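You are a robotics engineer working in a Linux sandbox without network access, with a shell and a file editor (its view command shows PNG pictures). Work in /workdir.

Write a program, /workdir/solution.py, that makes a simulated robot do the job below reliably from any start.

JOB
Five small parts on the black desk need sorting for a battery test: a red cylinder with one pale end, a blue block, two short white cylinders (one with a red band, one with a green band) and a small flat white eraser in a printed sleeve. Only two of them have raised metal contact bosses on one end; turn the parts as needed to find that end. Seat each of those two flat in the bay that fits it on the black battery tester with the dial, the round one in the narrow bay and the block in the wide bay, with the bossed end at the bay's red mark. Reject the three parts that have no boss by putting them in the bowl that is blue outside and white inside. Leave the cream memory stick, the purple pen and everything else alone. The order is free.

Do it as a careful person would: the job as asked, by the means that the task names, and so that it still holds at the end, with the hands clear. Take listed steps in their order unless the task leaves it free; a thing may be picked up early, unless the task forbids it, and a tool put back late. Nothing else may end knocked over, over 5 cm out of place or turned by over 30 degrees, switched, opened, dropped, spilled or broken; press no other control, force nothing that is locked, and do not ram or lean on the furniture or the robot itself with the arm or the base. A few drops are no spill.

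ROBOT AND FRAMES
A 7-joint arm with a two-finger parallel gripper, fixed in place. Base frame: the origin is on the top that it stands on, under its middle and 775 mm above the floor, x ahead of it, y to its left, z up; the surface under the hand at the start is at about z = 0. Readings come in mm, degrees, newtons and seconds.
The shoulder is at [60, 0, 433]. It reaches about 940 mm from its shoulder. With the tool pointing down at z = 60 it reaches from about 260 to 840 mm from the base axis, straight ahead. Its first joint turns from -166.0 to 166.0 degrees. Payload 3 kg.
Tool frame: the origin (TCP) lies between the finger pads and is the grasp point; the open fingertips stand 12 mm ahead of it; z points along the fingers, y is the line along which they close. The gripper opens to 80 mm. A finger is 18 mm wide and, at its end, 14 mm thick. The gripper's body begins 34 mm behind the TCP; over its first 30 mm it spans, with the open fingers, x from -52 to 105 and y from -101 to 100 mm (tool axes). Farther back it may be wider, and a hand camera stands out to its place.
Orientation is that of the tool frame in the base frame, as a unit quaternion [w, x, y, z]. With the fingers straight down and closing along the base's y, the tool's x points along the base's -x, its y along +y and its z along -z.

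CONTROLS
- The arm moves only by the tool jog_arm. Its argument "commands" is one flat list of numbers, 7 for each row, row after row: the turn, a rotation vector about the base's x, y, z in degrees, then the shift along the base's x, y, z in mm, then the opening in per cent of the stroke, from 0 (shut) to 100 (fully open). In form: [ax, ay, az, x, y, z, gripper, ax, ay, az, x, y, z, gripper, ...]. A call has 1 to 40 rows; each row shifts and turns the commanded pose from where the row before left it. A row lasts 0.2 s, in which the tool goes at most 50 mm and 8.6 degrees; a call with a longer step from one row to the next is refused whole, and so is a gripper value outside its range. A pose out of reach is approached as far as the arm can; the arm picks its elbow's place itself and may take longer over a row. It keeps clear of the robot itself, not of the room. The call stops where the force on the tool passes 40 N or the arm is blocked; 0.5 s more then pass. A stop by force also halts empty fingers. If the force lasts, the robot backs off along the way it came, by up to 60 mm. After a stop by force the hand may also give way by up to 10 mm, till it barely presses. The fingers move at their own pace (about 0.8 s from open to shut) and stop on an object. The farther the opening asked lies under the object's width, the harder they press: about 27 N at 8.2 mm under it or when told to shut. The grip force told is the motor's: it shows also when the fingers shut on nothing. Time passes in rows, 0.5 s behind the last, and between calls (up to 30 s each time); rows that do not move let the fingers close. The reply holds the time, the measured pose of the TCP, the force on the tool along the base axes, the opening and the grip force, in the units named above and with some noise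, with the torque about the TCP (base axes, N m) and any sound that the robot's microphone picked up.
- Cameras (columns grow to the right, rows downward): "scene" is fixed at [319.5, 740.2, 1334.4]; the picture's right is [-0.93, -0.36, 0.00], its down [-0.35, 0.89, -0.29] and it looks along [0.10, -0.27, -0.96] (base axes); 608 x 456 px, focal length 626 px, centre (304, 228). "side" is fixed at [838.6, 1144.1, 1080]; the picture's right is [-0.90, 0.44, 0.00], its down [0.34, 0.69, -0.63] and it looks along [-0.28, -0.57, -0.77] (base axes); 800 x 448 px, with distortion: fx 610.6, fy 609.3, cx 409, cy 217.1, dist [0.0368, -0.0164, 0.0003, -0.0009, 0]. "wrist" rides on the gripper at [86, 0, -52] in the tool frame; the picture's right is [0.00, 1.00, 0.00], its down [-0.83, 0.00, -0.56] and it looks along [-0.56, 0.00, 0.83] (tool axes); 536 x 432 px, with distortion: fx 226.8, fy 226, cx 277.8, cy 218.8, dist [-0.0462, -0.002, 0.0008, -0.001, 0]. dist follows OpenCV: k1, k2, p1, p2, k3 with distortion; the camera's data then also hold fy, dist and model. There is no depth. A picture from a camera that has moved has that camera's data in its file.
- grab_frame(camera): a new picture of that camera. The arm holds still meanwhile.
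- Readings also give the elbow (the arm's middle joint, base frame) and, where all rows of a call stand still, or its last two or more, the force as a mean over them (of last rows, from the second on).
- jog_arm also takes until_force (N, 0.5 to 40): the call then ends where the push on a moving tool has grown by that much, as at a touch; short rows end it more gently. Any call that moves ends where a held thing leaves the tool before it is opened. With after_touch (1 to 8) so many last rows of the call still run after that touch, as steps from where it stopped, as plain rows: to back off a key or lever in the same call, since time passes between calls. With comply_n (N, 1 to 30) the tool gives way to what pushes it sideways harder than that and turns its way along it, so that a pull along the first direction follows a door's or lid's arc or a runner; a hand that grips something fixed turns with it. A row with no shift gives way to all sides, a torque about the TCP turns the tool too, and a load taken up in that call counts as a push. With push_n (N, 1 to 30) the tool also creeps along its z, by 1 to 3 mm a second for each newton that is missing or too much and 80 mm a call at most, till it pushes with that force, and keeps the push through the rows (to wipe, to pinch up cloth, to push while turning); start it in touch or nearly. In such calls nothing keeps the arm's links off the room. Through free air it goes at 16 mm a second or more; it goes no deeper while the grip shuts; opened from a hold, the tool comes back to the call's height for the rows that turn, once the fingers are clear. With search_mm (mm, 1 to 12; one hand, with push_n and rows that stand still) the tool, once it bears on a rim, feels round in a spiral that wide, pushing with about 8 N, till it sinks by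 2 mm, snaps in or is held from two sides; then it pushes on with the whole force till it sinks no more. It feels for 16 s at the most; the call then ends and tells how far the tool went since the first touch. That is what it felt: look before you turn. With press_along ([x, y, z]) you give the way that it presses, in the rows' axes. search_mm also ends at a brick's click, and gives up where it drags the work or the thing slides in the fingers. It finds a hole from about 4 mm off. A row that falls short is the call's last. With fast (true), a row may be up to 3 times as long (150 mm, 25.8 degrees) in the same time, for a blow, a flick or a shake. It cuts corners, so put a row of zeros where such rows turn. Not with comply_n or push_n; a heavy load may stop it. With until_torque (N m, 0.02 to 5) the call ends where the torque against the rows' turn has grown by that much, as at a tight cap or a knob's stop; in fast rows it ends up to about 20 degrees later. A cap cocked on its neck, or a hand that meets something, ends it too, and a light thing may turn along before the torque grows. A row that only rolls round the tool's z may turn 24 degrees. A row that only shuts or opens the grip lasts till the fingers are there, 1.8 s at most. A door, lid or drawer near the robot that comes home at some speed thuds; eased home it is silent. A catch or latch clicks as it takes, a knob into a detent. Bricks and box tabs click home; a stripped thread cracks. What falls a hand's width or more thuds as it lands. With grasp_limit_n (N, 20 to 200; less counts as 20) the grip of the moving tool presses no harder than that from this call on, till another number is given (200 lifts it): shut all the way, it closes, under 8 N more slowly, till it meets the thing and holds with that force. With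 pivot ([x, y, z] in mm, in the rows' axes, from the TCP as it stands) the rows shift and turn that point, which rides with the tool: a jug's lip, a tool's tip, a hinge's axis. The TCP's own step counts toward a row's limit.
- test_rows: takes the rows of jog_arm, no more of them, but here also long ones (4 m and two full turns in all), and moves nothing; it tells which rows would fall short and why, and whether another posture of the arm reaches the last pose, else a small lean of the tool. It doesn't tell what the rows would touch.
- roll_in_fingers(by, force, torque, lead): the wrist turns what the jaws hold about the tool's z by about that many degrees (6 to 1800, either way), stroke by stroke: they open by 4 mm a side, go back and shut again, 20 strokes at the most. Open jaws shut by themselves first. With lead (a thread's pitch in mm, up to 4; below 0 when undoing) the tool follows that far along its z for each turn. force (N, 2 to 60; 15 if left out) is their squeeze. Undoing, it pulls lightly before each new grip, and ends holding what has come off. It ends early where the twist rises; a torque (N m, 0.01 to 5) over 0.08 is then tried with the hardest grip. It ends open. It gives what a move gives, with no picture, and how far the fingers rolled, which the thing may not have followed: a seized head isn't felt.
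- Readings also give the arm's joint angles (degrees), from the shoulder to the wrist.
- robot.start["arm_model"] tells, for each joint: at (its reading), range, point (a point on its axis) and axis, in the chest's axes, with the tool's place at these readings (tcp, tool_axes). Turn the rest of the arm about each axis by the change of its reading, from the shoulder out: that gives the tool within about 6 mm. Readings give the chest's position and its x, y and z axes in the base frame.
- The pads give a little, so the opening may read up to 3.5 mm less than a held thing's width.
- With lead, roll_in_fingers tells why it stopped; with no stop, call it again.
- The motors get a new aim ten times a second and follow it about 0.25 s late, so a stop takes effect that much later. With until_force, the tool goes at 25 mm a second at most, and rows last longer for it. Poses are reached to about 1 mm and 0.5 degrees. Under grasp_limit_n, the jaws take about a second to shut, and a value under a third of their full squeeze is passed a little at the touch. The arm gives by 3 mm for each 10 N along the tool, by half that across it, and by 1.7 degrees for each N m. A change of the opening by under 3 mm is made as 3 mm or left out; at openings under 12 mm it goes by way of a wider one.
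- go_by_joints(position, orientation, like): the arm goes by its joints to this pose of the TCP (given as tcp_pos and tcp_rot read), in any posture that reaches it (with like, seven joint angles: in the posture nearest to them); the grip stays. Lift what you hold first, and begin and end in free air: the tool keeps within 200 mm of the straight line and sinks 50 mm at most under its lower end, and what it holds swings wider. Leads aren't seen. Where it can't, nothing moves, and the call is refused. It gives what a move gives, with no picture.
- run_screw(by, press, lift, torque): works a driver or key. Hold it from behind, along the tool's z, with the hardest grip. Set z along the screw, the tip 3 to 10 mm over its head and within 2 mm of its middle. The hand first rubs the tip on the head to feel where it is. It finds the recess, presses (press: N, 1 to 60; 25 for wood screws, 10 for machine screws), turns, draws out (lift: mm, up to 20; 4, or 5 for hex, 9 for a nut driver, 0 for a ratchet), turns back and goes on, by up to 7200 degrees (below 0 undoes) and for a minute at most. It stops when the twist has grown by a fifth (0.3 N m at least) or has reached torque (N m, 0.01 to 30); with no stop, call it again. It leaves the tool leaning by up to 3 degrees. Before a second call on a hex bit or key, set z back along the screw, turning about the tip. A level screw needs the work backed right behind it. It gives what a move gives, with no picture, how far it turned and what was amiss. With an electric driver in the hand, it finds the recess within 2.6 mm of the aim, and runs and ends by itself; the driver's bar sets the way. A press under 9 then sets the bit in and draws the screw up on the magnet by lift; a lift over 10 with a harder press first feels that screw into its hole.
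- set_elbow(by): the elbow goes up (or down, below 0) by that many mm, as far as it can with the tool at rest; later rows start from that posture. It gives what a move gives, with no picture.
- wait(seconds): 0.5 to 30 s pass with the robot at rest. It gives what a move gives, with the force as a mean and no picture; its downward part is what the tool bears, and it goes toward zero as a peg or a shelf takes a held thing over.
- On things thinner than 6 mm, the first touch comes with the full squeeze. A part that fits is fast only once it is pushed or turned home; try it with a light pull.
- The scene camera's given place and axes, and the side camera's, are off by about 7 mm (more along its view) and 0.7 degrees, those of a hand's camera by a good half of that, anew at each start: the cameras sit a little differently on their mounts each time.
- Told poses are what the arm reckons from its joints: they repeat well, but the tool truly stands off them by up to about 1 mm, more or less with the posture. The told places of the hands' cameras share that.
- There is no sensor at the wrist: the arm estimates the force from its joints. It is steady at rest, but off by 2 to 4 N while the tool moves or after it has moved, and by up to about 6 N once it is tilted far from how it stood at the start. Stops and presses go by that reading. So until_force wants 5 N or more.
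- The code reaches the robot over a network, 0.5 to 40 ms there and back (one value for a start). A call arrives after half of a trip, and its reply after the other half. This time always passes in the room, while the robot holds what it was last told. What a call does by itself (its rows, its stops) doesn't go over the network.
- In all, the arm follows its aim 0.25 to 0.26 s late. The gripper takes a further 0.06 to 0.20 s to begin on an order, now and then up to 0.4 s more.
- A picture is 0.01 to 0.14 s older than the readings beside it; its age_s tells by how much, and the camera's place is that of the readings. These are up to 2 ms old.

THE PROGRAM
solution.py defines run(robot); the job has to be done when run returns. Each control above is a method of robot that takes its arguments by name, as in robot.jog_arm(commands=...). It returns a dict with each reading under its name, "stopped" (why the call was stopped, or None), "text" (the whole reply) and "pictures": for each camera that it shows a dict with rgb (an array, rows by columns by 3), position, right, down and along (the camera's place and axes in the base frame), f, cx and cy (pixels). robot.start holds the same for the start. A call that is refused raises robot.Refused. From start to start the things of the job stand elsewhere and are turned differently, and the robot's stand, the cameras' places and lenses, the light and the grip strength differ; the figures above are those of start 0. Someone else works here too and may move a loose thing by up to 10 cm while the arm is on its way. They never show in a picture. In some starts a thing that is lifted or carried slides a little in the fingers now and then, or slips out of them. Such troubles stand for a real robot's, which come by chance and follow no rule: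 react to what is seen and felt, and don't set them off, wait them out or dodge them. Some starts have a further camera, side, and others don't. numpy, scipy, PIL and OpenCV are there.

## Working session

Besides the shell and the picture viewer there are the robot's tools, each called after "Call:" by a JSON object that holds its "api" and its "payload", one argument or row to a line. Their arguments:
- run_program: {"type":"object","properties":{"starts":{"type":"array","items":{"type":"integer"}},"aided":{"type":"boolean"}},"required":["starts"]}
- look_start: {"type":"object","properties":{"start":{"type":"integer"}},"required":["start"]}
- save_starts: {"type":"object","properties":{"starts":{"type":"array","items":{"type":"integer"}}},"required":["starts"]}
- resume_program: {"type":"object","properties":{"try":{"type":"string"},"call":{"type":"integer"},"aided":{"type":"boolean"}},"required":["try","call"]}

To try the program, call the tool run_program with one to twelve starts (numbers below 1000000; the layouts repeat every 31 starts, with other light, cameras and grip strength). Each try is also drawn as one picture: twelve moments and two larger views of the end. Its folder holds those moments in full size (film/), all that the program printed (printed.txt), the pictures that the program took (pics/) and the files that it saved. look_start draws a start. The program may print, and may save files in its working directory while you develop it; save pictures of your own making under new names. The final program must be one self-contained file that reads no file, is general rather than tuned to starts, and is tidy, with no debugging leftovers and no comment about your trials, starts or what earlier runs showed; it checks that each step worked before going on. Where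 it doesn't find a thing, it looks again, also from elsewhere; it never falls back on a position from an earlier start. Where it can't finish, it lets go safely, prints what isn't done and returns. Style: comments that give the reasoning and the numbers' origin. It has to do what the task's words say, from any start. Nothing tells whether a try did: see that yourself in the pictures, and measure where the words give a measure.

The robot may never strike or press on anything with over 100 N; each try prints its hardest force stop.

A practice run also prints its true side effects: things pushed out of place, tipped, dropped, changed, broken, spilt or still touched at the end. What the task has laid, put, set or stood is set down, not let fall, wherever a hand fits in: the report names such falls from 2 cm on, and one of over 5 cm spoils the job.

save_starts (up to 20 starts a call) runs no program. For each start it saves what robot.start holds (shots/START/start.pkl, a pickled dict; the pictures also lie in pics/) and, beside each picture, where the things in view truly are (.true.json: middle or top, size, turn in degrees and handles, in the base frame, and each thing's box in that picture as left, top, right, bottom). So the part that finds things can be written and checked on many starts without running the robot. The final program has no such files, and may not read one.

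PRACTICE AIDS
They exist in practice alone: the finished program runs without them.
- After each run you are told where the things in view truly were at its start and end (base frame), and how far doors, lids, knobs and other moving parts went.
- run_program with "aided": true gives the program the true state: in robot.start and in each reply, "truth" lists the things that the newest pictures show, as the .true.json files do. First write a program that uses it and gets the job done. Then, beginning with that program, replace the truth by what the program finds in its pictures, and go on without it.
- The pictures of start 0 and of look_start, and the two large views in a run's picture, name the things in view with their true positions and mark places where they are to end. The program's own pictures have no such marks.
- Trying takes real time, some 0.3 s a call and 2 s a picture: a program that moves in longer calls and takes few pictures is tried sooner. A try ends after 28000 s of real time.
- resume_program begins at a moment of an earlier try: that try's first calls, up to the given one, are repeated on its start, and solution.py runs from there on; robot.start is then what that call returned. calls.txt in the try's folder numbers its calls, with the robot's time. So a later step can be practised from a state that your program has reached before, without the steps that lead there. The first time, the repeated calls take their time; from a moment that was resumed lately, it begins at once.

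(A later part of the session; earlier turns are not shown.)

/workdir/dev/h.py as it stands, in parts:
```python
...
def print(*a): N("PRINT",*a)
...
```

Call:
{"api": "run_program", "payload": {
  "starts": [555,539,600,603,606,609,612,615,618,621,624,627]
}}

```text
start 555: the program ran to its end; ended at 339 s after 168 calls; force stops 0; side effects: none; picture: runs/054_start555/film.png
truly, at the start (base frame, mm): aa cell middle [314.0, 353.0, 7.0], turned 25.0 degrees; tester cell bay top [222.0, 231.0, 37.0], turned -135.0 degrees; nine volt battery middle [354.0, 251.0, 9.0], turned 65.0 degrees; tester nine volt bay top [171.0, 180.0, 37.0], turned -135.0 degrees; cartridge fuse middle [383.0, 325.0, 5.0], turned -135.0 degrees; cereal bowl middle [417.0, 445.0, 34.0], turned -135.0 degrees; cartridge fuse middle [230.0, 340.0, 5.0], turned -115.0 degrees; eraser middle [425.0, -2.0, 4.0], turned -104.0 degrees; computer power button middle [390.0, 6.0, 239.0], slid to -0.0 (shut 0.0, open 3.0); sticky note middle [552.0, 185.0, 62.0], turned -135.0 degrees; sticky note middle [484.0, 117.0, 70.0], turned -135.0 degrees; sticky note middle [672.0, 306.0, 62.0], turned -135.0 degrees; sticky note middle [428.0, 62.0, 69.0], turned -135.0 degrees; sticky note middle [745.0, 378.0, 62.0], turned -135.0 degrees; white charging cord middle [521.0, 246.0, 2.0]
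truly, at the end (base frame, mm): aa cell middle [222.0, 228.0, 46.0], turned -135.0 degrees; tester cell bay top [222.0, 231.0, 37.0], turned -135.0 degrees; nine volt battery middle [172.0, 180.0, 48.0], turned -136.0 degrees; tester nine volt bay top [171.0, 180.0, 37.0], turned -135.0 degrees; cartridge fuse middle [399.0, 454.0, 13.0], turned -46.0 degrees; cereal bowl middle [417.0, 445.0, 34.0], turned -135.0 degrees; cartridge fuse middle [437.0, 435.0, 13.0], turned -30.0 degrees; eraser middle [418.0, 448.0, 12.0], turned -120.0 degrees; pen middle [441.0, 248.0, 5.0], turned -129.0 degrees; battery tester middle [212.0, 184.0, 23.0], turned -135.0 degrees; middle desk drawer middle [463.0, 408.0, -89.0], slid to 0.0 (shut 0.0, open 312.0); headphones middle [624.0, 497.0, 44.0], turned 177.0 degrees; white charging cord middle [521.0, 247.0, 2.0]; sticky note middle [552.0, 185.0, 62.0], turned -135.0 degrees; battery tester button middle [215.0, 113.0, 38.0], slid to -0.0 (shut 0.0, open 3.0); sticky note middle [484.0, 117.0, 70.0], turned -135.0 degrees
truly, parts that move: computer power button slides from 0 (shut) to 3 (open) mm: -0 at the start, -0 to -0 on the way, -0 at the end; middle desk drawer slides from 0 (shut) to 312 (open) mm: 0 at the start, 0 to 0 on the way, 0 at the end; battery tester button slides from 0 (shut) to 3 (open) mm: -0 at the start, -0 to -0 on the way, -0 at the end; battery tester needle turns from 0 (shut) to 76 (open) degrees: -0 at the start, -0 to -0 on the way, -0 at the end; camera record button slides from 0 (shut) to 3 (open) mm: -0 at the start, -0 to -0 on the way, -0 at the end; piano a sharp one key slides from 0 (shut) to 9 (open) mm: -0 at the start, -0 to -0 on the way, -0 at the end; right desk drawer slides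 from 0 (shut) to 312 (open) mm: 0 at the start, 0 to 0 on the way, 0 at the end

start 539: the program ran to its end; ended at 410 s after 192 calls; force stops 0; side effects: none; picture: runs/054_start539/film.png
truly, at the start (base frame, mm): aa cell middle [314.0, 353.0, 7.0], turned 25.0 degrees; tester cell bay top [222.0, 231.0, 37.0], turned -135.0 degrees; nine volt battery middle [354.0, 252.0, 9.0], turned 65.0 degrees; tester nine volt bay top [171.0, 180.0, 37.0], turned -135.0 degrees; cartridge fuse middle [382.0, 325.0, 5.0], turned -135.0 degrees; cereal bowl middle [417.0, 446.0, 34.0], turned -135.0 degrees; cartridge fuse middle [230.0, 340.0, 5.0], turned -115.0 degrees; eraser middle [426.0, -6.0, 4.0], turned 4.0 degrees; computer power button middle [390.0, 6.0, 239.0], slid to -0.0 (shut 0.0, open 3.0); sticky note middle [552.0, 185.0, 62.0], turned -135.0 degrees; sticky note middle [484.0, 118.0, 70.0], turned -135.0 degrees; sticky note middle [672.0, 306.0, 62.0], turned -135.0 degrees; sticky note middle [428.0, 62.0, 69.0], turned -135.0 degrees; sticky note middle [745.0, 378.0, 62.0], turned -135.0 degrees; white charging cord middle [521.0, 247.0, 2.0]
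truly, at the end (base frame, mm): aa cell middle [223.0, 229.0, 46.0], turned -133.0 degrees; tester cell bay top [222.0, 231.0, 37.0], turned -135.0 degrees; nine volt battery middle [172.0, 181.0, 48.0], turned -135.0 degrees; tester nine volt bay top [171.0, 180.0, 37.0], turned -135.0 degrees; cartridge fuse middle [403.0, 452.0, 13.0], turned -31.0 degrees; cereal bowl middle [417.0, 446.0, 34.0], turned -135.0 degrees; cartridge fuse middle [430.0, 442.0, 13.0], turned -132.0 degrees; eraser middle [410.0, 454.0, 21.0], turned 90.0 degrees; pen middle [441.0, 248.0, 5.0], turned -129.0 degrees; battery tester middle [212.0, 184.0, 23.0], turned -135.0 degrees; middle desk drawer middle [463.0, 409.0, -89.0], slid to 0.0 (shut 0.0, open 312.0); white charging cord middle [521.0, 246.0, 2.0]; headphones middle [624.0, 497.0, 44.0], turned 177.0 degrees; sticky note middle [552.0, 185.0, 62.0], turned -135.0 degrees; battery tester button middle [215.0, 113.0, 38.0], slid to -0.0 (shut 0.0, open 3.0); sticky note middle [484.0, 118.0, 70.0], turned -135.0 degrees
truly, parts that move: computer power button slides from 0 (shut) to 3 (open) mm: -0 at the start, -0 to -0 on the way, -0 at the end; middle desk drawer slides from 0 (shut) to 312 (open) mm: 0 at the start, 0 to 0 on the way, 0 at the end; battery tester button slides from 0 (shut) to 3 (open) mm: -0 at the start, -0 to -0 on the way, -0 at the end; camera record button slides from 0 (shut) to 3 (open) mm: -0 at the start, -0 to -0 on the way, -0 at the end; battery tester needle turns from 0 (shut) to 76 (open) degrees: -0 at the start, -0 to -0 on the way, -0 at the end; piano a sharp one key slides from 0 (shut) to 9 (open) mm: -0 at the start, -0 to -0 on the way, -0 at the end; piano a one key slides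 from 0 (shut) to 9 (open) mm: -0 at the start, -0 to -0 on the way, -0 at the end; piano c sharp two key slides from 0 (shut) to 9 (open) mm: -0 at the start, -0 to -0 on the way, -0 at the end
Trouble with the eraser: the fingers came down on something.
Trouble with the eraser: it is not where it was.

start 600: the program ran to its end; ended at 273 s after 144 calls; force stops 0; side effects: none; picture: runs/054_start600/film.png
truly, at the start (base frame, mm): aa cell middle [314.0, 353.0, 7.0], turned 25.0 degrees; tester cell bay top [222.0, 231.0, 37.0], turned -135.0 degrees; nine volt battery middle [354.0, 252.0, 9.0], turned 65.0 degrees; tester nine volt bay top [171.0, 180.0, 37.0], turned -135.0 degrees; cartridge fuse middle [382.0, 325.0, 5.0], turned -135.0 degrees; cereal bowl middle [417.0, 446.0, 34.0], turned -135.0 degrees; cartridge fuse middle [230.0, 340.0, 5.0], turned -115.0 degrees; eraser middle [278.0, 55.0, 4.0], turned -30.0 degrees; sticky note middle [552.0, 185.0, 62.0], turned -135.0 degrees; pen middle [441.0, 248.0, 5.0], turned -129.0 degrees; sticky note middle [484.0, 118.0, 70.0], turned -135.0 degrees; white charging cord middle [521.0, 247.0, 2.0]; sticky note middle [672.0, 306.0, 62.0], turned -135.0 degrees; sticky note middle [428.0, 62.0, 69.0], turned -135.0 degrees; headphones middle [624.0, 497.0, 44.0], turned 177.0 degrees; sticky note middle [745.0, 378.0, 62.0], turned -135.0 degrees
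truly, at the end (base frame, mm): aa cell middle [221.0, 231.0, 46.0], turned -135.0 degrees; tester cell bay top [222.0, 231.0, 37.0], turned -135.0 degrees; nine volt battery middle [173.0, 180.0, 48.0], turned -135.0 degrees; tester nine volt bay top [171.0, 180.0, 37.0], turned -135.0 degrees; cartridge fuse middle [404.0, 448.0, 13.0], turned -22.0 degrees; cereal bowl middle [417.0, 446.0, 34.0], turned -135.0 degrees; cartridge fuse middle [435.0, 428.0, 13.0], turned -44.0 degrees; eraser middle [419.0, 441.0, 12.0], turned 75.0 degrees; pen middle [441.0, 248.0, 5.0], turned -129.0 degrees; headphones middle [624.0, 497.0, 44.0], turned 177.0 degrees; middle desk drawer middle [463.0, 409.0, -89.0], slid to 0.0 (shut 0.0, open 312.0); white charging cord middle [521.0, 247.0, 2.0]; sticky note middle [552.0, 185.0, 62.0], turned -135.0 degrees; sticky note middle [672.0, 306.0, 62.0], turned -135.0 degrees; battery tester middle [212.0, 184.0, 23.0], turned -135.0 degrees; sticky note middle [484.0, 118.0, 70.0], turned -135.0 degrees
truly, parts that move: middle desk drawer slides from 0 (shut) to 312 (open) mm: 0 at the start, 0 to 0 on the way, 0 at the end; battery tester button slides from 0 (shut) to 3 (open) mm: -0 at the start, -0 to -0 on the way, -0 at the end; battery tester needle turns from 0 (shut) to 76 (open) degrees: -0 at the start, -0 to -0 on the way, -0 at the end; camera record button slides from 0 (shut) to 3 (open) mm: -0 at the start, -0 to -0 on the way, -0 at the end; piano a sharp one key slides from 0 (shut) to 9 (open) mm: -0 at the start, -0 to -0 on the way, -0 at the end; piano a one key slides from 0 (shut) to 9 (open) mm: -0 at the start, -0 to -0 on the way, -0 at the end; right desk drawer slides from 0 (shut) to 312 (open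) mm: 0 at the start, 0 to 0 on the way, 0 at the end

start 603: the program ran to its end; ended at 259 s after 140 calls; force stops 0; side effects: none; picture: runs/054_start603/film.png
truly, at the start (base frame, mm): aa cell middle [472.0, 27.0, 7.0], turned -20.0 degrees; tester cell bay top [320.0, 6.0, 37.0], turned 180.0 degrees; nine volt battery middle [428.0, -73.0, 9.0], turned 20.0 degrees; tester nine volt bay top [248.0, 6.0, 37.0], turned 180.0 degrees; cartridge fuse middle [500.0, -41.0, 5.0], turned 180.0 degrees; cereal bowl middle [610.0, 20.0, 34.0], turned 180.0 degrees; cartridge fuse middle [404.0, 78.0, 5.0], turned -160.0 degrees; eraser middle [250.0, -160.0, 4.0], turned -157.0 degrees; battery tester middle [280.0, -20.0, 23.0], turned 180.0 degrees; battery tester button middle [232.0, -72.0, 38.0], slid to -0.0 (shut 0.0, open 3.0)
truly, at the end (base frame, mm): aa cell middle [319.0, 6.0, 46.0], turned -180.0 degrees; tester cell bay top [320.0, 6.0, 37.0], turned 180.0 degrees; nine volt battery middle [249.0, 6.0, 48.0], turned 179.0 degrees; tester nine volt bay top [248.0, 6.0, 37.0], turned 180.0 degrees; cartridge fuse middle [611.0, 25.0, 13.0], turned -102.0 degrees; cereal bowl middle [610.0, 20.0, 34.0], turned 180.0 degrees; cartridge fuse middle [619.0, 42.0, 13.0], turned 64.0 degrees; eraser middle [607.0, 11.0, 17.0], turned 21.0 degrees; headphones middle [793.0, -91.0, 44.0], turned 132.0 degrees; pen middle [487.0, -137.0, 5.0], turned -174.0 degrees; middle desk drawer middle [616.0, -39.0, -89.0], slid to 0.0 (shut 0.0, open 312.0); white charging cord middle [543.0, -194.0, 2.0]; battery tester middle [280.0, -20.0, 23.0], turned 180.0 degrees; sticky note middle [521.0, -260.0, 62.0], turned 180.0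 degrees; sticky note middle [691.0, -260.0, 62.0], turned 180.0 degrees; sticky note middle [425.0, -260.0, 70.0], turned 180.0 degrees
truly, parts that move: battery tester button slides from 0 (shut) to 3 (open) mm: -0 at the start, -0 to -0 on the way, -0 at the end; computer power button slides from 0 (shut) to 3 (open) mm: -0 at the start, -0 to -0 on the way, -0 at the end; camera record button slides from 0 (shut) to 3 (open) mm: -0 at the start, -0 to -0 on the way, -0 at the end; battery tester needle turns from 0 (shut) to 76 (open) degrees: -0 at the start, -0 to -0 on the way, -0 at the end; right desk drawer slides from 0 (shut) to 312 (open) mm: 0 at the start, 0 to 0 on the way, 0 at the end; middle desk drawer slides from 0 (shut) to 312 (open) mm: 0 at the start, 0 to 0 on the way, 0 at the end

start 606: the program ran to its end; ended at 310 s after 179 calls; force stops 0; side effects: none; picture: runs/054_start606/film.png
truly, at the start (base frame, mm): aa cell middle [353.0, -314.0, 7.0], turned -65.0 degrees; tester cell bay top [231.0, -222.0, 37.0], turned 135.0 degrees; nine volt battery middle [251.0, -354.0, 9.0], turned -25.0 degrees; tester nine volt bay top [180.0, -171.0, 37.0], turned 135.0 degrees; cartridge fuse middle [325.0, -383.0, 5.0], turned 135.0 degrees; cereal bowl middle [445.0, -417.0, 34.0], turned 135.0 degrees; cartridge fuse middle [340.0, -230.0, 5.0], turned 155.0 degrees; eraser middle [202.0, -511.0, 4.0], turned -96.0 degrees
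truly, at the end (base frame, mm): aa cell middle [232.0, -223.0, 46.0], turned 135.0 degrees; tester cell bay top [231.0, -222.0, 37.0], turned 135.0 degrees; nine volt battery middle [181.0, -172.0, 48.0], turned 135.0 degrees; tester nine volt bay top [180.0, -171.0, 37.0], turned 135.0 degrees; cartridge fuse middle [424.0, -411.0, 13.0], turned -26.0 degrees; cereal bowl middle [445.0, -417.0, 34.0], turned 135.0 degrees; cartridge fuse middle [453.0, -440.0, 13.0], turned 106.0 degrees; eraser middle [443.0, -415.0, 16.0], turned -33.0 degrees; pen middle [248.0, -441.0, 5.0], turned 141.0 degrees; headphones middle [497.0, -624.0, 44.0], turned 87.0 degrees; middle desk drawer middle [408.0, -463.0, -89.0], slid to 0.0 (shut 0.0, open 312.0); white charging cord middle [246.0, -521.0, 2.0]; battery tester middle [184.0, -212.0, 23.0], turned 135.0 degrees; sticky note middle [185.0, -552.0, 62.0], turned 135.0 degrees; sticky note middle [306.0, -672.0, 62.0], turned 135.0 degrees; sticky note middle [117.0, -484.0, 70.0], turned 135.0 degrees
truly, parts that move: computer power button slides from 0 (shut) to 3 (open) mm: -0 at the start, -0 to -0 on the way, -0 at the end; battery tester button slides from 0 (shut) to 3 (open) mm: -0 at the start, -0 to -0 on the way, -0 at the end; camera record button slides from 0 (shut) to 3 (open) mm: -0 at the start, -0 to -0 on the way, -0 at the end; right desk drawer slides from 0 (shut) to 312 (open) mm: 0 at the start, 0 to 0 on the way, 0 at the end; battery tester needle turns from 0 (shut) to 76 (open) degrees: -0 at the start, -0 to -0 on the way, -0 at the end; middle desk drawer slides from 0 (shut) to 312 (open) mm: 0 at the start, 0 to 0 on the way, 0 at the end; piano a sharp one key slides from 0 (shut) to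 9 (open) mm: -0 at the start, -0 to -0 on the way, -0 at the end

start 609: the program ran to its end; ended at 322 s after 162 calls; force stops 0; side effects: none; picture: runs/054_start609/film.png
truly, at the start (base frame, mm): aa cell middle [314.0, 353.0, 7.0], turned 25.0 degrees; tester cell bay top [222.0, 231.0, 37.0], turned -135.0 degrees; nine volt battery middle [354.0, 251.0, 9.0], turned 65.0 degrees; tester nine volt bay top [171.0, 180.0, 37.0], turned -135.0 degrees; cartridge fuse middle [383.0, 325.0, 5.0], turned -135.0 degrees; cereal bowl middle [417.0, 445.0, 34.0], turned -135.0 degrees; cartridge fuse middle [230.0, 340.0, 5.0], turned -115.0 degrees; eraser middle [520.0, 45.0, 4.0], turned -99.0 degrees; battery tester middle [212.0, 184.0, 23.0], turned -135.0 degrees; piano a sharp one key middle [-16.0, 658.0, 18.0], slid to -0.0 (shut 0.0, open 9.0); battery tester button middle [215.0, 113.0, 38.0], slid to -0.0 (shut 0.0, open 3.0); pen middle [441.0, 248.0, 5.0], turned -129.0 degrees; piano c sharp two key middle [-57.0, 651.0, 18.0], slid to -0.0 (shut 0.0, open 9.0); piano a one key middle [-6.0, 690.0, 6.0], slid to -0.0 (shut 0.0, open 9.0)
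truly, at the end (base frame, mm): aa cell middle [222.0, 228.0, 46.0], turned -133.0 degrees; tester cell bay top [222.0, 231.0, 37.0], turned -135.0 degrees; nine volt battery middle [173.0, 179.0, 48.0], turned -134.0 degrees; tester nine volt bay top [171.0, 180.0, 37.0], turned -135.0 degrees; cartridge fuse middle [411.0, 444.0, 13.0], turned 164.0 degrees; cereal bowl middle [417.0, 445.0, 34.0], turned -135.0 degrees; cartridge fuse middle [399.0, 449.0, 18.0], turned -162.0 degrees; eraser middle [415.0, 457.0, 21.0], turned 103.0 degrees; battery tester middle [212.0, 184.0, 23.0], turned -135.0 degrees; sticky note middle [484.0, 117.0, 70.0], turned -135.0 degrees; battery tester button middle [215.0, 113.0, 38.0], slid to -0.0 (shut 0.0, open 3.0); pen middle [441.0, 248.0, 5.0], turned -129.0 degrees; sticky note middle [428.0, 62.0, 69.0], turned -135.0 degrees; sticky note middle [552.0, 185.0, 62.0], turned -135.0 degrees; white charging cord middle [521.0, 246.0, 2.0]; pocket camera middle [244.0, -18.0, 21.0], turned -129.0 degrees
truly, parts that move: piano a sharp one key slides from 0 (shut) to 9 (open) mm: -0 at the start, -0 to -0 on the way, -0 at the end; battery tester button slides from 0 (shut) to 3 (open) mm: -0 at the start, -0 to -0 on the way, -0 at the end; piano c sharp two key slides from 0 (shut) to 9 (open) mm: -0 at the start, -0 to -0 on the way, -0 at the end; piano a one key slides from 0 (shut) to 9 (open) mm: -0 at the start, -0 to -0 on the way, -0 at the end; middle desk drawer slides from 0 (shut) to 312 (open) mm: 0 at the start, 0 to 0 on the way, 0 at the end; computer power button slides from 0 (shut) to 3 (open) mm: -0 at the start, -0 to -0 on the way, -0 at the end; camera record button slides from 0 (shut) to 3 (open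) mm: -0 at the start, -0 to -0 on the way, -0 at the end; battery tester needle turns from 0 (shut) to 76 (open) degrees: -0 at the start, -0 to -0 on the way, -0 at the end

start 612: the program ran to its end; ended at 263 s after 143 calls; force stops 0; side effects: none; picture: runs/054_start612/film.png
truly, at the start (base frame, mm): aa cell middle [353.0, -314.0, 7.0], turned -65.0 degrees; tester cell bay top [231.0, -222.0, 37.0], turned 135.0 degrees; nine volt battery middle [251.0, -354.0, 9.0], turned -25.0 degrees; tester nine volt bay top [180.0, -171.0, 37.0], turned 135.0 degrees; cartridge fuse middle [325.0, -383.0, 5.0], turned 135.0 degrees; cereal bowl middle [445.0, -417.0, 34.0], turned 135.0 degrees; cartridge fuse middle [340.0, -230.0, 5.0], turned 155.0 degrees; eraser middle [72.0, -386.0, 4.0], turned 25.0 degrees
truly, at the end (base frame, mm): aa cell middle [231.0, -224.0, 46.0], turned 135.0 degrees; tester cell bay top [231.0, -222.0, 37.0], turned 135.0 degrees; nine volt battery middle [180.0, -170.0, 48.0], turned 135.0 degrees; tester nine volt bay top [180.0, -171.0, 37.0], turned 135.0 degrees; cartridge fuse middle [468.0, -421.0, 13.0], turned 165.0 degrees; cereal bowl middle [445.0, -417.0, 34.0], turned 135.0 degrees; cartridge fuse middle [455.0, -417.0, 13.0], turned 172.0 degrees; eraser middle [444.0, -410.0, 17.0], turned 3.0 degrees; pen middle [248.0, -441.0, 5.0], turned 141.0 degrees; headphones middle [497.0, -624.0, 44.0], turned 87.0 degrees; white charging cord middle [246.0, -521.0, 2.0]; middle desk drawer middle [408.0, -463.0, -89.0], slid to 0.0 (shut 0.0, open 312.0); sticky note middle [185.0, -552.0, 62.0], turned 135.0 degrees; sticky note middle [306.0, -672.0, 62.0], turned 135.0 degrees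; battery tester middle [184.0, -212.0, 23.0], turned 135.0 degrees; sticky note middle [117.0, -484.0, 70.0], turned 135.0 degrees
truly, parts that move: computer power button slides from 0 (shut) to 3 (open) mm: -0 at the start, -0 to -0 on the way, -0 at the end; battery tester button slides from 0 (shut) to 3 (open) mm: -0 at the start, -0 to -0 on the way, -0 at the end; camera record button slides from 0 (shut) to 3 (open) mm: -0 at the start, -0 to -0 on the way, -0 at the end; right desk drawer slides from 0 (shut) to 312 (open) mm: 0 at the start, 0 to 0 on the way, 0 at the end; battery tester needle turns from 0 (shut) to 76 (open) degrees: -0 at the start, -0 to -0 on the way, -0 at the end; middle desk drawer slides from 0 (shut) to 312 (open) mm: 0 at the start, 0 to 0 on the way, 0 at the end

start 615: the program ran to its end; ended at 306 s after 155 calls; force stops 0; side effects: none; picture: runs/054_start615/film.png
truly, at the start (base frame, mm): aa cell middle [314.0, 353.0, 7.0], turned 25.0 degrees; tester cell bay top [222.0, 231.0, 37.0], turned -135.0 degrees; nine volt battery middle [354.0, 251.0, 9.0], turned 65.0 degrees; tester nine volt bay top [171.0, 180.0, 37.0], turned -135.0 degrees; cartridge fuse middle [383.0, 325.0, 5.0], turned -135.0 degrees; cereal bowl middle [417.0, 445.0, 34.0], turned -135.0 degrees; cartridge fuse middle [230.0, 340.0, 5.0], turned -115.0 degrees; eraser middle [598.0, 40.0, 4.0], turned 98.0 degrees; sticky note middle [552.0, 185.0, 62.0], turned -135.0 degrees; pen middle [441.0, 248.0, 5.0], turned -129.0 degrees; sticky note middle [484.0, 117.0, 70.0], turned -135.0 degrees; computer power button middle [390.0, 6.0, 239.0], slid to -0.0 (shut 0.0, open 3.0); white charging cord middle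 [521.0, 246.0, 2.0]; sticky note middle [672.0, 306.0, 62.0], turned -135.0 degrees; battery tester needle middle [266.0, 174.0, 37.0], turned to -0.0 degrees (shut 0.0, open 76.0); sticky note middle [428.0, 62.0, 69.0], turned -135.0 degrees
truly, at the end (base frame, mm): aa cell middle [224.0, 229.0, 46.0], turned -133.0 degrees; tester cell bay top [222.0, 231.0, 37.0], turned -135.0 degrees; nine volt battery middle [172.0, 180.0, 48.0], turned -135.0 degrees; tester nine volt bay top [171.0, 180.0, 37.0], turned -135.0 degrees; cartridge fuse middle [397.0, 431.0, 13.0], turned 35.0 degrees; cereal bowl middle [417.0, 445.0, 34.0], turned -135.0 degrees; cartridge fuse middle [417.0, 438.0, 13.0], turned -136.0 degrees; eraser middle [417.0, 462.0, 15.0], turned -45.0 degrees; pen middle [441.0, 248.0, 5.0], turned -129.0 degrees; battery tester middle [212.0, 184.0, 23.0], turned -135.0 degrees; white charging cord middle [521.0, 246.0, 2.0]; middle desk drawer middle [463.0, 408.0, -89.0], slid to 0.0 (shut 0.0, open 312.0); headphones middle [624.0, 497.0, 44.0], turned 177.0 degrees; sticky note middle [552.0, 185.0, 62.0], turned -135.0 degrees; battery tester button middle [215.0, 113.0, 38.0], slid to -0.0 (shut 0.0, open 3.0); sticky note middle [484.0, 117.0, 70.0], turned -135.0 degrees
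truly, parts that move: computer power button slides from 0 (shut) to 3 (open) mm: -0 at the start, -0 to -0 on the way, -0 at the end; battery tester needle turns from 0 (shut) to 76 (open) degrees: -0 at the start, -0 to -0 on the way, -0 at the end; battery tester button slides from 0 (shut) to 3 (open) mm: -0 at the start, -0 to -0 on the way, -0 at the end; camera record button slides from 0 (shut) to 3 (open) mm: -0 at the start, -0 to -0 on the way, -0 at the end; middle desk drawer slides from 0 (shut) to 312 (open) mm: 0 at the start, 0 to 0 on the way, 0 at the end; right desk drawer slides from 0 (shut) to 312 (open) mm: 0 at the start, 0 to 0 on the way, 0 at the end

start 618: the program ran to its end; ended at 306 s after 153 calls; force stops 0; side effects: none; picture: runs/054_start618/film.png
truly, at the start (base frame, mm): aa cell middle [472.0, 27.0, 7.0], turned -20.0 degrees; tester cell bay top [320.0, 6.0, 37.0], turned 180.0 degrees; nine volt battery middle [428.0, -73.0, 9.0], turned 20.0 degrees; tester nine volt bay top [248.0, 6.0, 37.0], turned 180.0 degrees; cartridge fuse middle [500.0, -41.0, 5.0], turned 180.0 degrees; cereal bowl middle [610.0, 20.0, 34.0], turned 180.0 degrees; cartridge fuse middle [404.0, 78.0, 5.0], turned -160.0 degrees; eraser middle [336.0, -217.0, 4.0], turned -65.0 degrees; battery tester needle middle [311.0, -65.0, 37.0], turned to -0.0 degrees (shut 0.0, open 76.0); battery tester middle [280.0, -20.0, 23.0], turned 180.0 degrees; pen middle [487.0, -137.0, 5.0], turned -174.0 degrees; computer power button middle [280.0, -271.0, 239.0], slid to -0.0 (shut 0.0, open 3.0); battery tester button middle [232.0, -72.0, 38.0], slid to -0.0 (shut 0.0, open 3.0); sticky note middle [425.0, -260.0, 70.0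], turned 180.0 degrees; sticky note middle [521.0, -260.0, 62.0], turned 180.0 degrees; white charging cord middle [543.0, -194.0, 2.0]
truly, at the end (base frame, mm): aa cell middle [321.0, 4.0, 46.0], turned -180.0 degrees; tester cell bay top [320.0, 6.0, 37.0], turned 180.0 degrees; nine volt battery middle [248.0, 8.0, 48.0], turned -179.0 degrees; tester nine volt bay top [248.0, 6.0, 37.0], turned 180.0 degrees; cartridge fuse middle [622.0, 12.0, 13.0], turned 108.0 degrees; cereal bowl middle [610.0, 20.0, 34.0], turned 180.0 degrees; cartridge fuse middle [608.0, 40.0, 13.0], turned -84.0 degrees; eraser middle [622.0, 11.0, 21.0], turned 120.0 degrees; pen middle [487.0, -137.0, 5.0], turned -174.0 degrees; headphones middle [793.0, -91.0, 44.0], turned 132.0 degrees
truly, parts that move: battery tester needle turns from 0 (shut) to 76 (open) degrees: -0 at the start, -0 to -0 on the way, -0 at the end; computer power button slides from 0 (shut) to 3 (open) mm: -0 at the start, -0 to -0 on the way, -0 at the end; battery tester button slides from 0 (shut) to 3 (open) mm: -0 at the start, -0 to -0 on the way, -0 at the end; camera record button slides from 0 (shut) to 3 (open) mm: -0 at the start, -0 to -0 on the way, -0 at the end; right desk drawer slides from 0 (shut) to 312 (open) mm: 0 at the start, 0 to 0 on the way, 0 at the end; middle desk drawer slides from 0 (shut) to 312 (open) mm: 0 at the start, 0 to 0 on the way, 0 at the end; interface mute button slides from 0 (shut) to 3 (open) mm: -0 at the start, -0 to -0 on the way, -0 at the end
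Trouble with the cylinder with the red band: it is not where it was.

start 621: the program ran to its end; ended at 254 s after 139 calls; force stops 0; side effects: none; picture: runs/054_start621/film.png
truly, at the start (base frame, mm): aa cell middle [353.0, -314.0, 7.0], turned -65.0 degrees; tester cell bay top [231.0, -222.0, 37.0], turned 135.0 degrees; nine volt battery middle [251.0, -354.0, 9.0], turned -25.0 degrees; tester nine volt bay top [180.0, -171.0, 37.0], turned 135.0 degrees; cartridge fuse middle [325.0, -383.0, 5.0], turned 135.0 degrees; cereal bowl middle [445.0, -417.0, 34.0], turned 135.0 degrees; cartridge fuse middle [340.0, -230.0, 5.0], turned 155.0 degrees; eraser middle [86.0, -347.0, 4.0], turned 173.0 degrees
truly, at the end (base frame, mm): aa cell middle [230.0, -222.0, 46.0], turned 135.0 degrees; tester cell bay top [231.0, -222.0, 37.0], turned 135.0 degrees; nine volt battery middle [180.0, -171.0, 48.0], turned 134.0 degrees; tester nine volt bay top [180.0, -171.0, 37.0], turned 135.0 degrees; cartridge fuse middle [453.0, -424.0, 13.0], turned -29.0 degrees; cereal bowl middle [445.0, -417.0, 34.0], turned 135.0 degrees; cartridge fuse middle [466.0, -430.0, 13.0], turned -31.0 degrees; eraser middle [439.0, -412.0, 16.0], turned -50.0 degrees; headphones middle [497.0, -624.0, 44.0], turned 87.0 degrees; pen middle [248.0, -441.0, 5.0], turned 141.0 degrees; middle desk drawer middle [408.0, -463.0, -89.0], slid to 0.0 (shut 0.0, open 312.0); white charging cord middle [246.0, -521.0, 2.0]; sticky note middle [185.0, -552.0, 62.0], turned 135.0 degrees; sticky note middle [306.0, -672.0, 62.0], turned 135.0 degrees; battery tester middle [184.0, -212.0, 23.0], turned 135.0 degrees; sticky note middle [117.0, -484.0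, 70.0], turned 135.0 degrees
truly, parts that move: computer power button slides from 0 (shut) to 3 (open) mm: -0 at the start, -0 to -0 on the way, -0 at the end; battery tester button slides from 0 (shut) to 3 (open) mm: -0 at the start, -0 to -0 on the way, -0 at the end; camera record button slides from 0 (shut) to 3 (open) mm: -0 at the start, -0 to -0 on the way, -0 at the end; battery tester needle turns from 0 (shut) to 76 (open) degrees: -0 at the start, -0 to -0 on the way, -0 at the end; right desk drawer slides from 0 (shut) to 312 (open) mm: 0 at the start, 0 to 0 on the way, 0 at the end; middle desk drawer slides from 0 (shut) to 312 (open) mm: 0 at the start, 0 to 0 on the way, 0 at the end

start 624: the program ran to its end; ended at 319 s after 163 calls; force stops 0; side effects: none; picture: runs/054_start624/film.png
truly, at the start (base frame, mm): aa cell middle [314.0, 353.0, 7.0], turned 25.0 degrees; tester cell bay top [222.0, 231.0, 37.0], turned -135.0 degrees; nine volt battery middle [354.0, 252.0, 9.0], turned 65.0 degrees; tester nine volt bay top [171.0, 180.0, 37.0], turned -135.0 degrees; cartridge fuse middle [382.0, 325.0, 5.0], turned -135.0 degrees; cereal bowl middle [417.0, 446.0, 34.0], turned -135.0 degrees; cartridge fuse middle [230.0, 340.0, 5.0], turned -115.0 degrees; eraser middle [583.0, 72.0, 4.0], turned 28.0 degrees
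truly, at the end (base frame, mm): aa cell middle [224.0, 229.0, 46.0], turned -133.0 degrees; tester cell bay top [222.0, 231.0, 37.0], turned -135.0 degrees; nine volt battery middle [171.0, 180.0, 48.0], turned -134.0 degrees; tester nine volt bay top [171.0, 180.0, 37.0], turned -135.0 degrees; cartridge fuse middle [393.0, 450.0, 13.0], turned -12.0 degrees; cereal bowl middle [417.0, 446.0, 34.0], turned -135.0 degrees; cartridge fuse middle [438.0, 433.0, 13.0], turned 149.0 degrees; eraser middle [414.0, 460.0, 12.0], turned -72.0 degrees; sticky note middle [484.0, 118.0, 70.0], turned -135.0 degrees; battery tester middle [212.0, 184.0, 23.0], turned -135.0 degrees; sticky note middle [428.0, 62.0, 69.0], turned -135.0 degrees; battery tester button middle [215.0, 113.0, 38.0], slid to -0.0 (shut 0.0, open 3.0); pen middle [441.0, 248.0, 5.0], turned -129.0 degrees; sticky note middle [552.0, 185.0, 62.0], turned -135.0 degrees; white charging cord middle [521.0, 247.0, 2.0]; camera record button middle [239.0, -31.0, 45.0], slid to -0.0 (shut 0.0, open 3.0)
truly, parts that move: middle desk drawer slides from 0 (shut) to 312 (open) mm: 0 at the start, 0 to 0 on the way, 0 at the end; interface line input button slides from 0 (shut) to 3 (open) mm: -0 at the start, -0 to -0 on the way, -0 at the end; interface mute button slides from 0 (shut) to 3 (open) mm: -0 at the start, -0 to -0 on the way, -0 at the end; interface piano input button slides from 0 (shut) to 3 (open) mm: -0 at the start, -0 to -0 on the way, -0 at the end; interface phantom power button slides from 0 (shut) to 3 (open) mm: -0 at the start, -0 to -0 on the way, -0 at the end; battery tester button slides from 0 (shut) to 3 (open) mm: -0 at the start, -0 to -0 on the way, -0 at the end; camera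 record button slides from 0 (shut) to 3 (open) mm: -0 at the start, -0 to -0 on the way, -0 at the end; battery tester needle turns from 0 (shut) to 76 (open) degrees: -0 at the start, -0 to -0 on the way, -0 at the end

start 627: the program ran to its end; ended at 295 s after 154 calls; force stops 0; side effects: none; picture: runs/054_start627/film.png
truly, at the start (base frame, mm): aa cell middle [314.0, 353.0, 7.0], turned 25.0 degrees; tester cell bay top [222.0, 231.0, 37.0], turned -135.0 degrees; nine volt battery middle [354.0, 252.0, 9.0], turned 65.0 degrees; tester nine volt bay top [171.0, 180.0, 37.0], turned -135.0 degrees; cartridge fuse middle [382.0, 325.0, 5.0], turned -135.0 degrees; cereal bowl middle [417.0, 446.0, 34.0], turned -135.0 degrees; cartridge fuse middle [230.0, 340.0, 5.0], turned -115.0 degrees; eraser middle [460.0, -54.0, 4.0], turned -171.0 degrees; piano a sharp one key middle [-16.0, 658.0, 18.0], slid to -0.0 (shut 0.0, open 9.0); piano c sharp two key middle [-57.0, 651.0, 18.0], slid to -0.0 (shut 0.0, open 9.0); piano d sharp two key middle [-84.0, 646.0, 18.0], slid to -0.0 (shut 0.0, open 9.0); piano f sharp two key middle [-126.0, 639.0, 18.0], slid to -0.0 (shut 0.0, open 9.0); piano g sharp two key middle [-152.0, 634.0, 18.0], slid to -0.0 (shut 0.0, open 9.0); piano a one key middle [-6.0, 690.0, 6.0], slid to -0.0 (shut 0.0, open 9.0); piano c two key middle [-52.0, 687.0, 6.0], slid to -0.0 (shut 0.0, open 9.0); piano b one key middle [-33.0, 692.0, 6.0], slid to -0.0 (shut 0.0, open 9.0)
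truly, at the end (base frame, mm): aa cell middle [225.0, 231.0, 46.0], turned -134.0 degrees; tester cell bay top [222.0, 231.0, 37.0], turned -135.0 degrees; nine volt battery middle [171.0, 180.0, 48.0], turned -134.0 degrees; tester nine volt bay top [171.0, 180.0, 37.0], turned -135.0 degrees; cartridge fuse middle [423.0, 443.0, 13.0], turned -48.0 degrees; cereal bowl middle [417.0, 446.0, 34.0], turned -135.0 degrees; cartridge fuse middle [404.0, 447.0, 18.0], turned -117.0 degrees; eraser middle [409.0, 455.0, 22.0], turned 17.0 degrees; pen middle [441.0, 248.0, 5.0], turned -129.0 degrees; headphones middle [624.0, 497.0, 44.0], turned 177.0 degrees; battery tester middle [212.0, 184.0, 23.0], turned -135.0 degrees; middle desk drawer middle [463.0, 409.0, -89.0], slid to 0.0 (shut 0.0, open 312.0); white charging cord middle [521.0, 247.0, 2.0]; sticky note middle [552.0, 185.0, 62.0], turned -135.0 degrees; sticky note middle [484.0, 118.0, 70.0], turned -135.0 degrees; battery tester button middle [215.0, 113.0, 38.0], slid to -0.0 (shut 0.0, open 3.0)
truly, parts that move: piano a sharp one key slides from 0 (shut) to 9 (open) mm: -0 at the start, -0 to -0 on the way, -0 at the end; piano c sharp two key slides from 0 (shut) to 9 (open) mm: -0 at the start, -0 to -0 on the way, -0 at the end; piano d sharp two key slides from 0 (shut) to 9 (open) mm: -0 at the start, -0 to -0 on the way, -0 at the end; piano f sharp two key slides from 0 (shut) to 9 (open) mm: -0 at the start, -0 to -0 on the way, -0 at the end; piano g sharp two key slides from 0 (shut) to 9 (open) mm: -0 at the start, -0 to -0 on the way, -0 at the end; piano a one key slides from 0 (shut) to 9 (open) mm: -0 at the start, -0 to -0 on the way, -0 at the end; piano c two key slides from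 0 (shut) to 9 (open) mm: -0 at the start, -0 to -0 on the way, -0 at the end; piano b one key slides from 0 (shut) to 9 (open) mm: -0 at the start, -0 to -0 on the way, -0 at the end
```

View /workdir/runs/054_start539/film.png

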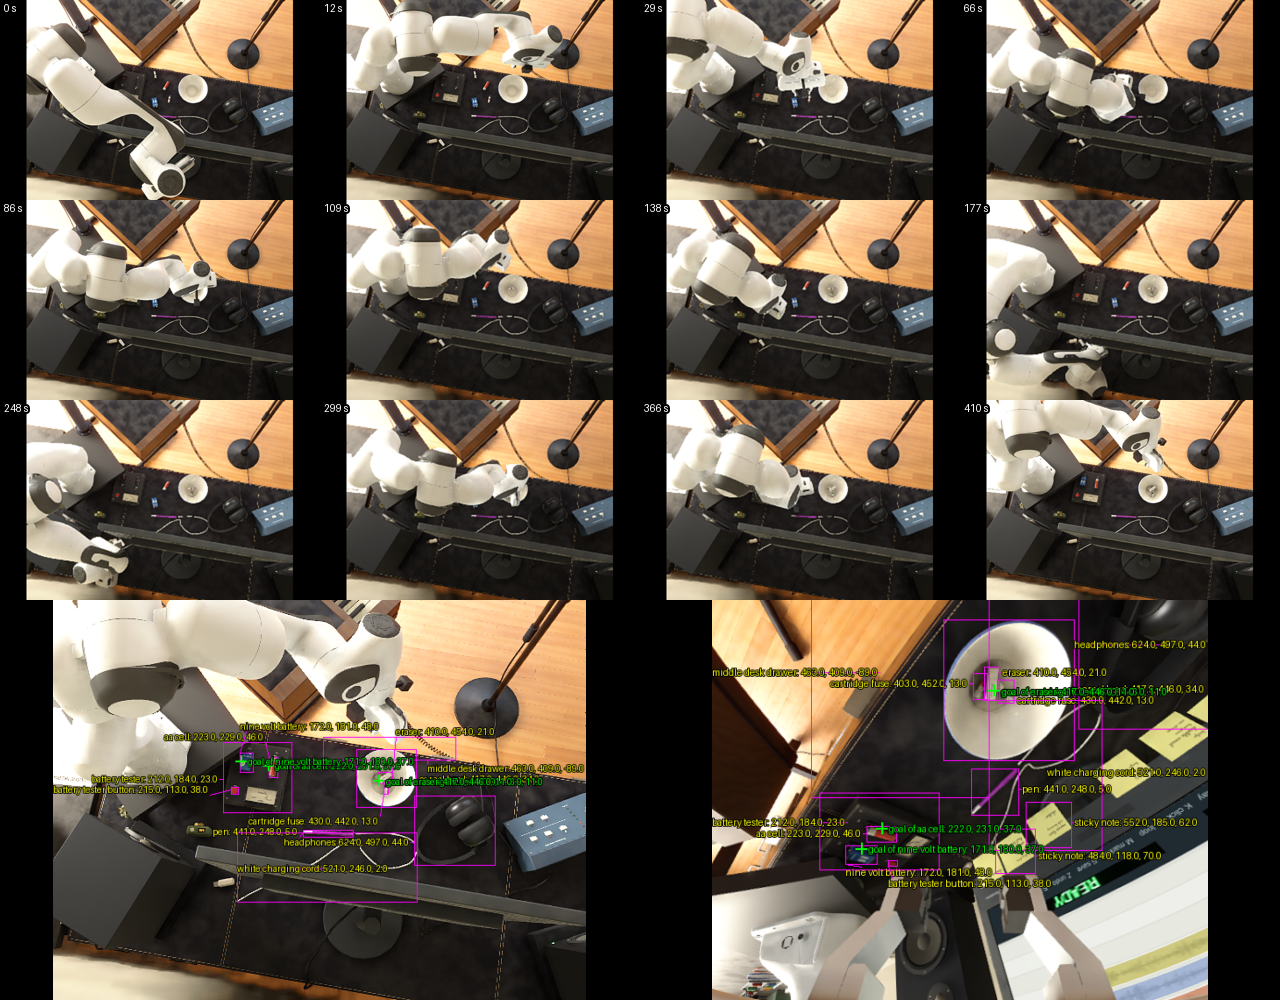

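```bash
cd /workdir; ls runs/054_start539 runs/054_start539/pics | head -70; cmp solution.py dev/clean_054.py && echo same; for d in runs/054_*; do echo $d $(ls $d/pics | grep -c wrist.png) $(grep -ci "thud" $d/calls.txt); done; head -5 runs/054_start539/calls.txt
```

```text
runs/054_start539:
calls.txt
film
film.png
pics
printed.txt
solution.py

runs/054_start539/pics:
000_scene.json
000_scene.png
000_side.json
000_side.png
000_wrist.json
000_wrist.png
008_wrist.json
008_wrist.png
009_scene.json
009_scene.png
010_side.json
010_side.png
014_wrist.json
014_wrist.png
016_wrist.json
016_wrist.png
019_wrist.json
019_wrist.png
021_wrist.json
021_wrist.png
024_wrist.json
024_wrist.png
026_wrist.json
026_wrist.png
029_wrist.json
029_wrist.png
033_wrist.json
033_wrist.png
045_wrist.json
045_wrist.png
052_wrist.json
052_wrist.png
053_scene.json
053_scene.png
054_side.json
054_side.png
059_wrist.json
059_wrist.png
063_wrist.json
063_wrist.png
074_wrist.json
074_wrist.png
076_wrist.json
076_wrist.png
083_wrist.json
083_wrist.png
088_wrist.json
088_wrist.png
103_wrist.json
103_wrist.png
113_wrist.json
113_wrist.png
123_wrist.json
123_wrist.png
128_wrist.json
128_wrist.png
134_wrist.json
134_wrist.png
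154_wrist.json
154_wrist.png
161_wrist.json
same
runs/054_start539 38 0
runs/054_start555 35 0
runs/054_start600 33 0
runs/054_start603 33 0
runs/054_start606 42 0
runs/054_start609 35 0
runs/054_start612 33 0
runs/054_start615 33 0
runs/054_start618 35 0
runs/054_start621 33 0
runs/054_start624 34 0
runs/054_start627 33 0
1 3.6 s jog_arm
2 6.4 s go_by_joints
3 7.9 s go_by_joints
4 9.5 s go_by_joints
5 11.7 s go_by_joints
```

```bash
cd /workdir; cat > dev/mont54.py <<'EOF'
import glob,cv2,json,sys,numpy as np
run=sys.argv[1]
tiles=[]
for d in sorted(glob.glob(f'runs/{run}_start*')):
    f=sorted(glob.glob(d+'/pics/*_wrist.png'))[-2]
    im=cv2.imread(f); c=im[100:330,130:430]
    c=cv2.resize(c,None,fx=1.3,fy=1.3,interpolation=cv2.INTER_CUBIC)
    cv2.putText(c,d.split('start')[1],(4,18),0,0.6,(0,255,255),2); tiles.append(c)
while len(tiles)%4: tiles.append(tiles[0]*0)
cv2.imwrite('dev/m54.png',np.vstack([np.hstack(tiles[i:i+4]) for i in range(0,len(tiles),4)]))
EOF
python3 dev/mont54.py 054; python3 - <<'EOF'
import glob,json
for f in sorted(glob.glob('/workdir/runs/054_start606/pics/*_wrist.json')):
    j=json.load(open(f)); print(f.split('/')[-1][:3],[round(v) for v in j['position']],end='; ')
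EOF
```

```text
000 [117, 4, 592]; 005 [325, -156, 415]; 010 [267, -202, 233]; 013 [163, -182, 226]; 015 [165, -257, 229]; 018 [288, -248, 205]; 020 [271, -404, 329]; 022 [174, -402, 229]; 025 [304, -377, 166]; 032 [222, -436, 66]; 043 [398, -488, 156]; 050 [399, -487, 157]; 054 [339, -269, 155]; 059 [306, -291, 113]; 070 [358, -427, 159]; 077 [358, -427, 159]; 082 [-24, -352, 156]; 087 [190, -479, 160]; 092 [252, -404, 62]; 103 [367, -372, 157]; 110 [367, -371, 157]; 112 [309, -364, 162]; 117 [396, -316, 128]; 128 [187, -266, 157]; 136 [185, -174, 174]; 140 [265, -255, 177]; 142 [240, -355, 175]; 147 [228, -414, 123]; 157 [242, -134, 153]; 164 [238, -137, 153]; 166 [220, -207, 201]; 170 [287, -364, 295]; 172 [235, -356, 299]; 174 [249, -270, 207]; 176 [216, -205, 222]; 180 [241, -136, 153]; 188 [235, -137, 154]; 198 [136, -137, 175]; 200 [238, -215, 180]; 202 [187, -169, 179]; 204 [273, -263, 189]; 208 [534, -301, 306]; 
```

View /workdir/dev/m54.png

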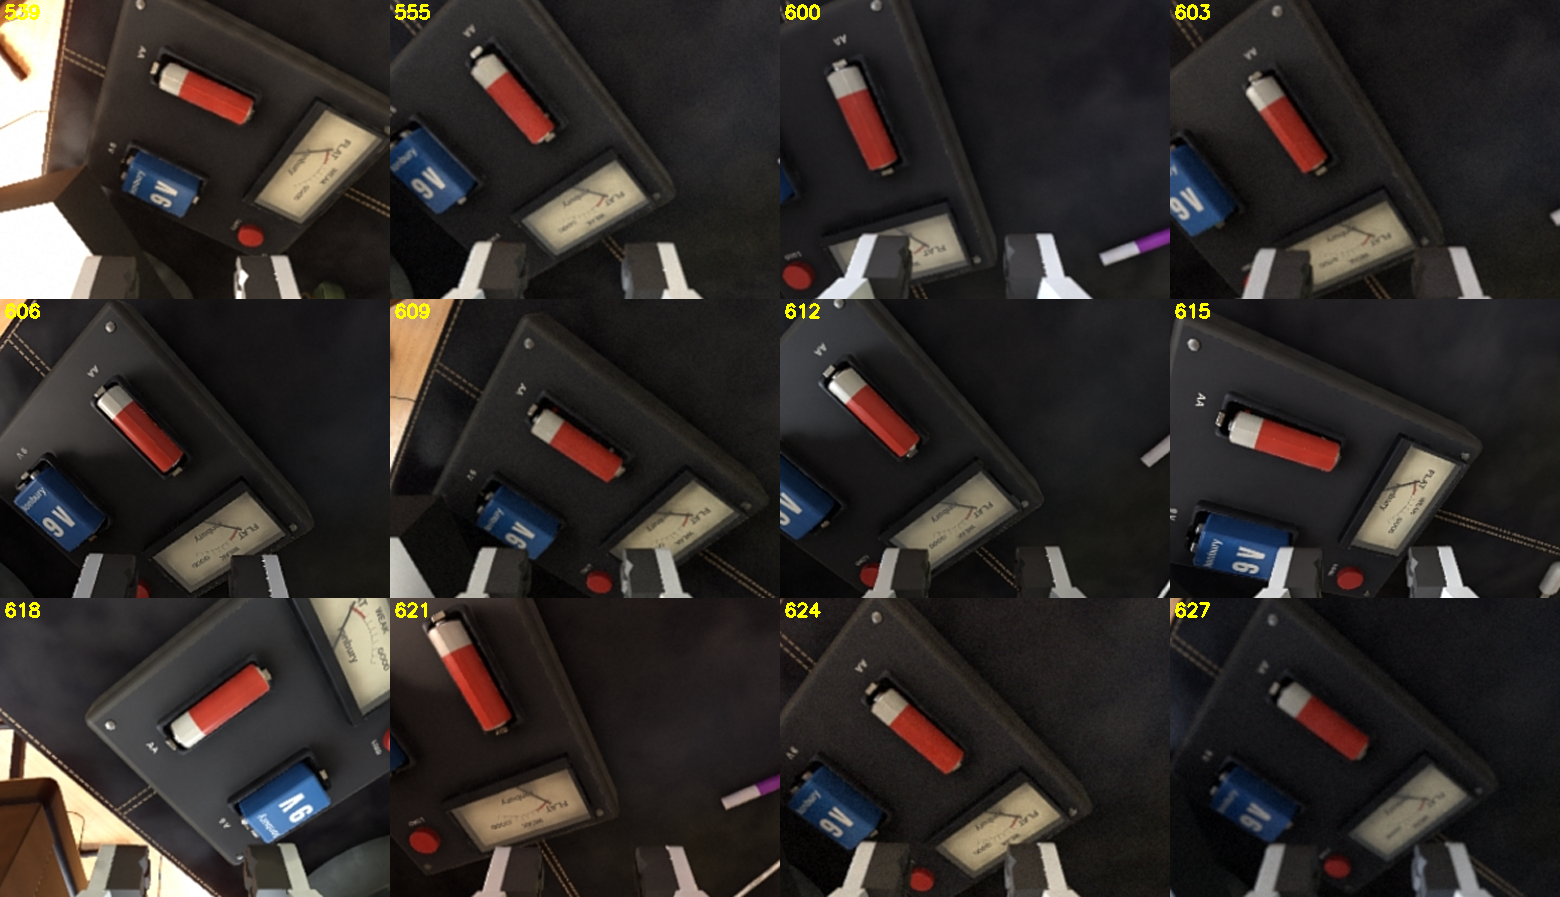

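```bash
cd /workdir; python3 - <<'EOF'
import cv2,numpy as np
ims=[]
for n in (147,157,164,166,174,176,180,188):
    im=cv2.imread(f'runs/054_start606/pics/{n:03d}_wrist.png'); im=cv2.resize(im,None,fx=.72,fy=.72,interpolation=cv2.INTER_AREA); cv2.putText(im,str(n),(4,18),0,0.6,(0,255,255),2); ims.append(im)
cv2.imwrite('dev/m606.png',np.vstack([np.hstack(ims[:4]),np.hstack(ims[4:])]))
EOF
sed -n 118,170p runs/054_start606/calls.txt | tr '\n' ';'
```

```text
118 218.9 s grab_frame;119 233.9 s go_by_joints;120 235.4 s go_by_joints;121 236.5 s jog_arm;122 236.6 s grab_frame;123 236.7 s test_rows;124 237.8 s jog_arm;125 239.6 s jog_arm;126 241.2 s jog_arm;127 242.7 s jog_arm;128 250.1 s go_by_joints;129 251.1 s go_by_joints;130 252.4 s go_by_joints;131 252.4 s grab_frame;132 252.7 s test_rows;133 254.0 s jog_arm;134 255.6 s jog_arm;135 256.5 s jog_arm;136 257.6 s jog_arm;137 259.3 s go_by_joints;138 259.3 s grab_frame;139 261.0 s go_by_joints;140 261.0 s grab_frame;141 261.6 s grab_frame;142 261.8 s grab_frame;143 265.0 s go_by_joints;144 265.0 s grab_frame;145 267.6 s go_by_joints;146 267.6 s grab_frame;147 269.6 s go_by_joints;148 269.7 s grab_frame;149 272.1 s go_by_joints;150 272.1 s grab_frame;151 277.2 s go_by_joints;152 279.0 s go_by_joints;153 279.0 s grab_frame;154 279.3 s test_rows;155 280.6 s jog_arm;156 281.9 s jog_arm;157 283.0 s jog_arm;158 283.7 s jog_arm;159 284.8 s jog_arm;160 286.5 s go_by_joints;161 286.5 s grab_frame;162 286.8 s test_rows;163 288.1 s jog_arm;164 289.9 s jog_arm;165 291.2 s jog_arm;166 292.1 s jog_arm;167 293.0 s jog_arm;168 294.1 s jog_arm;169 296.8 s go_by_joints;170 296.8 s grab_frame;
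```

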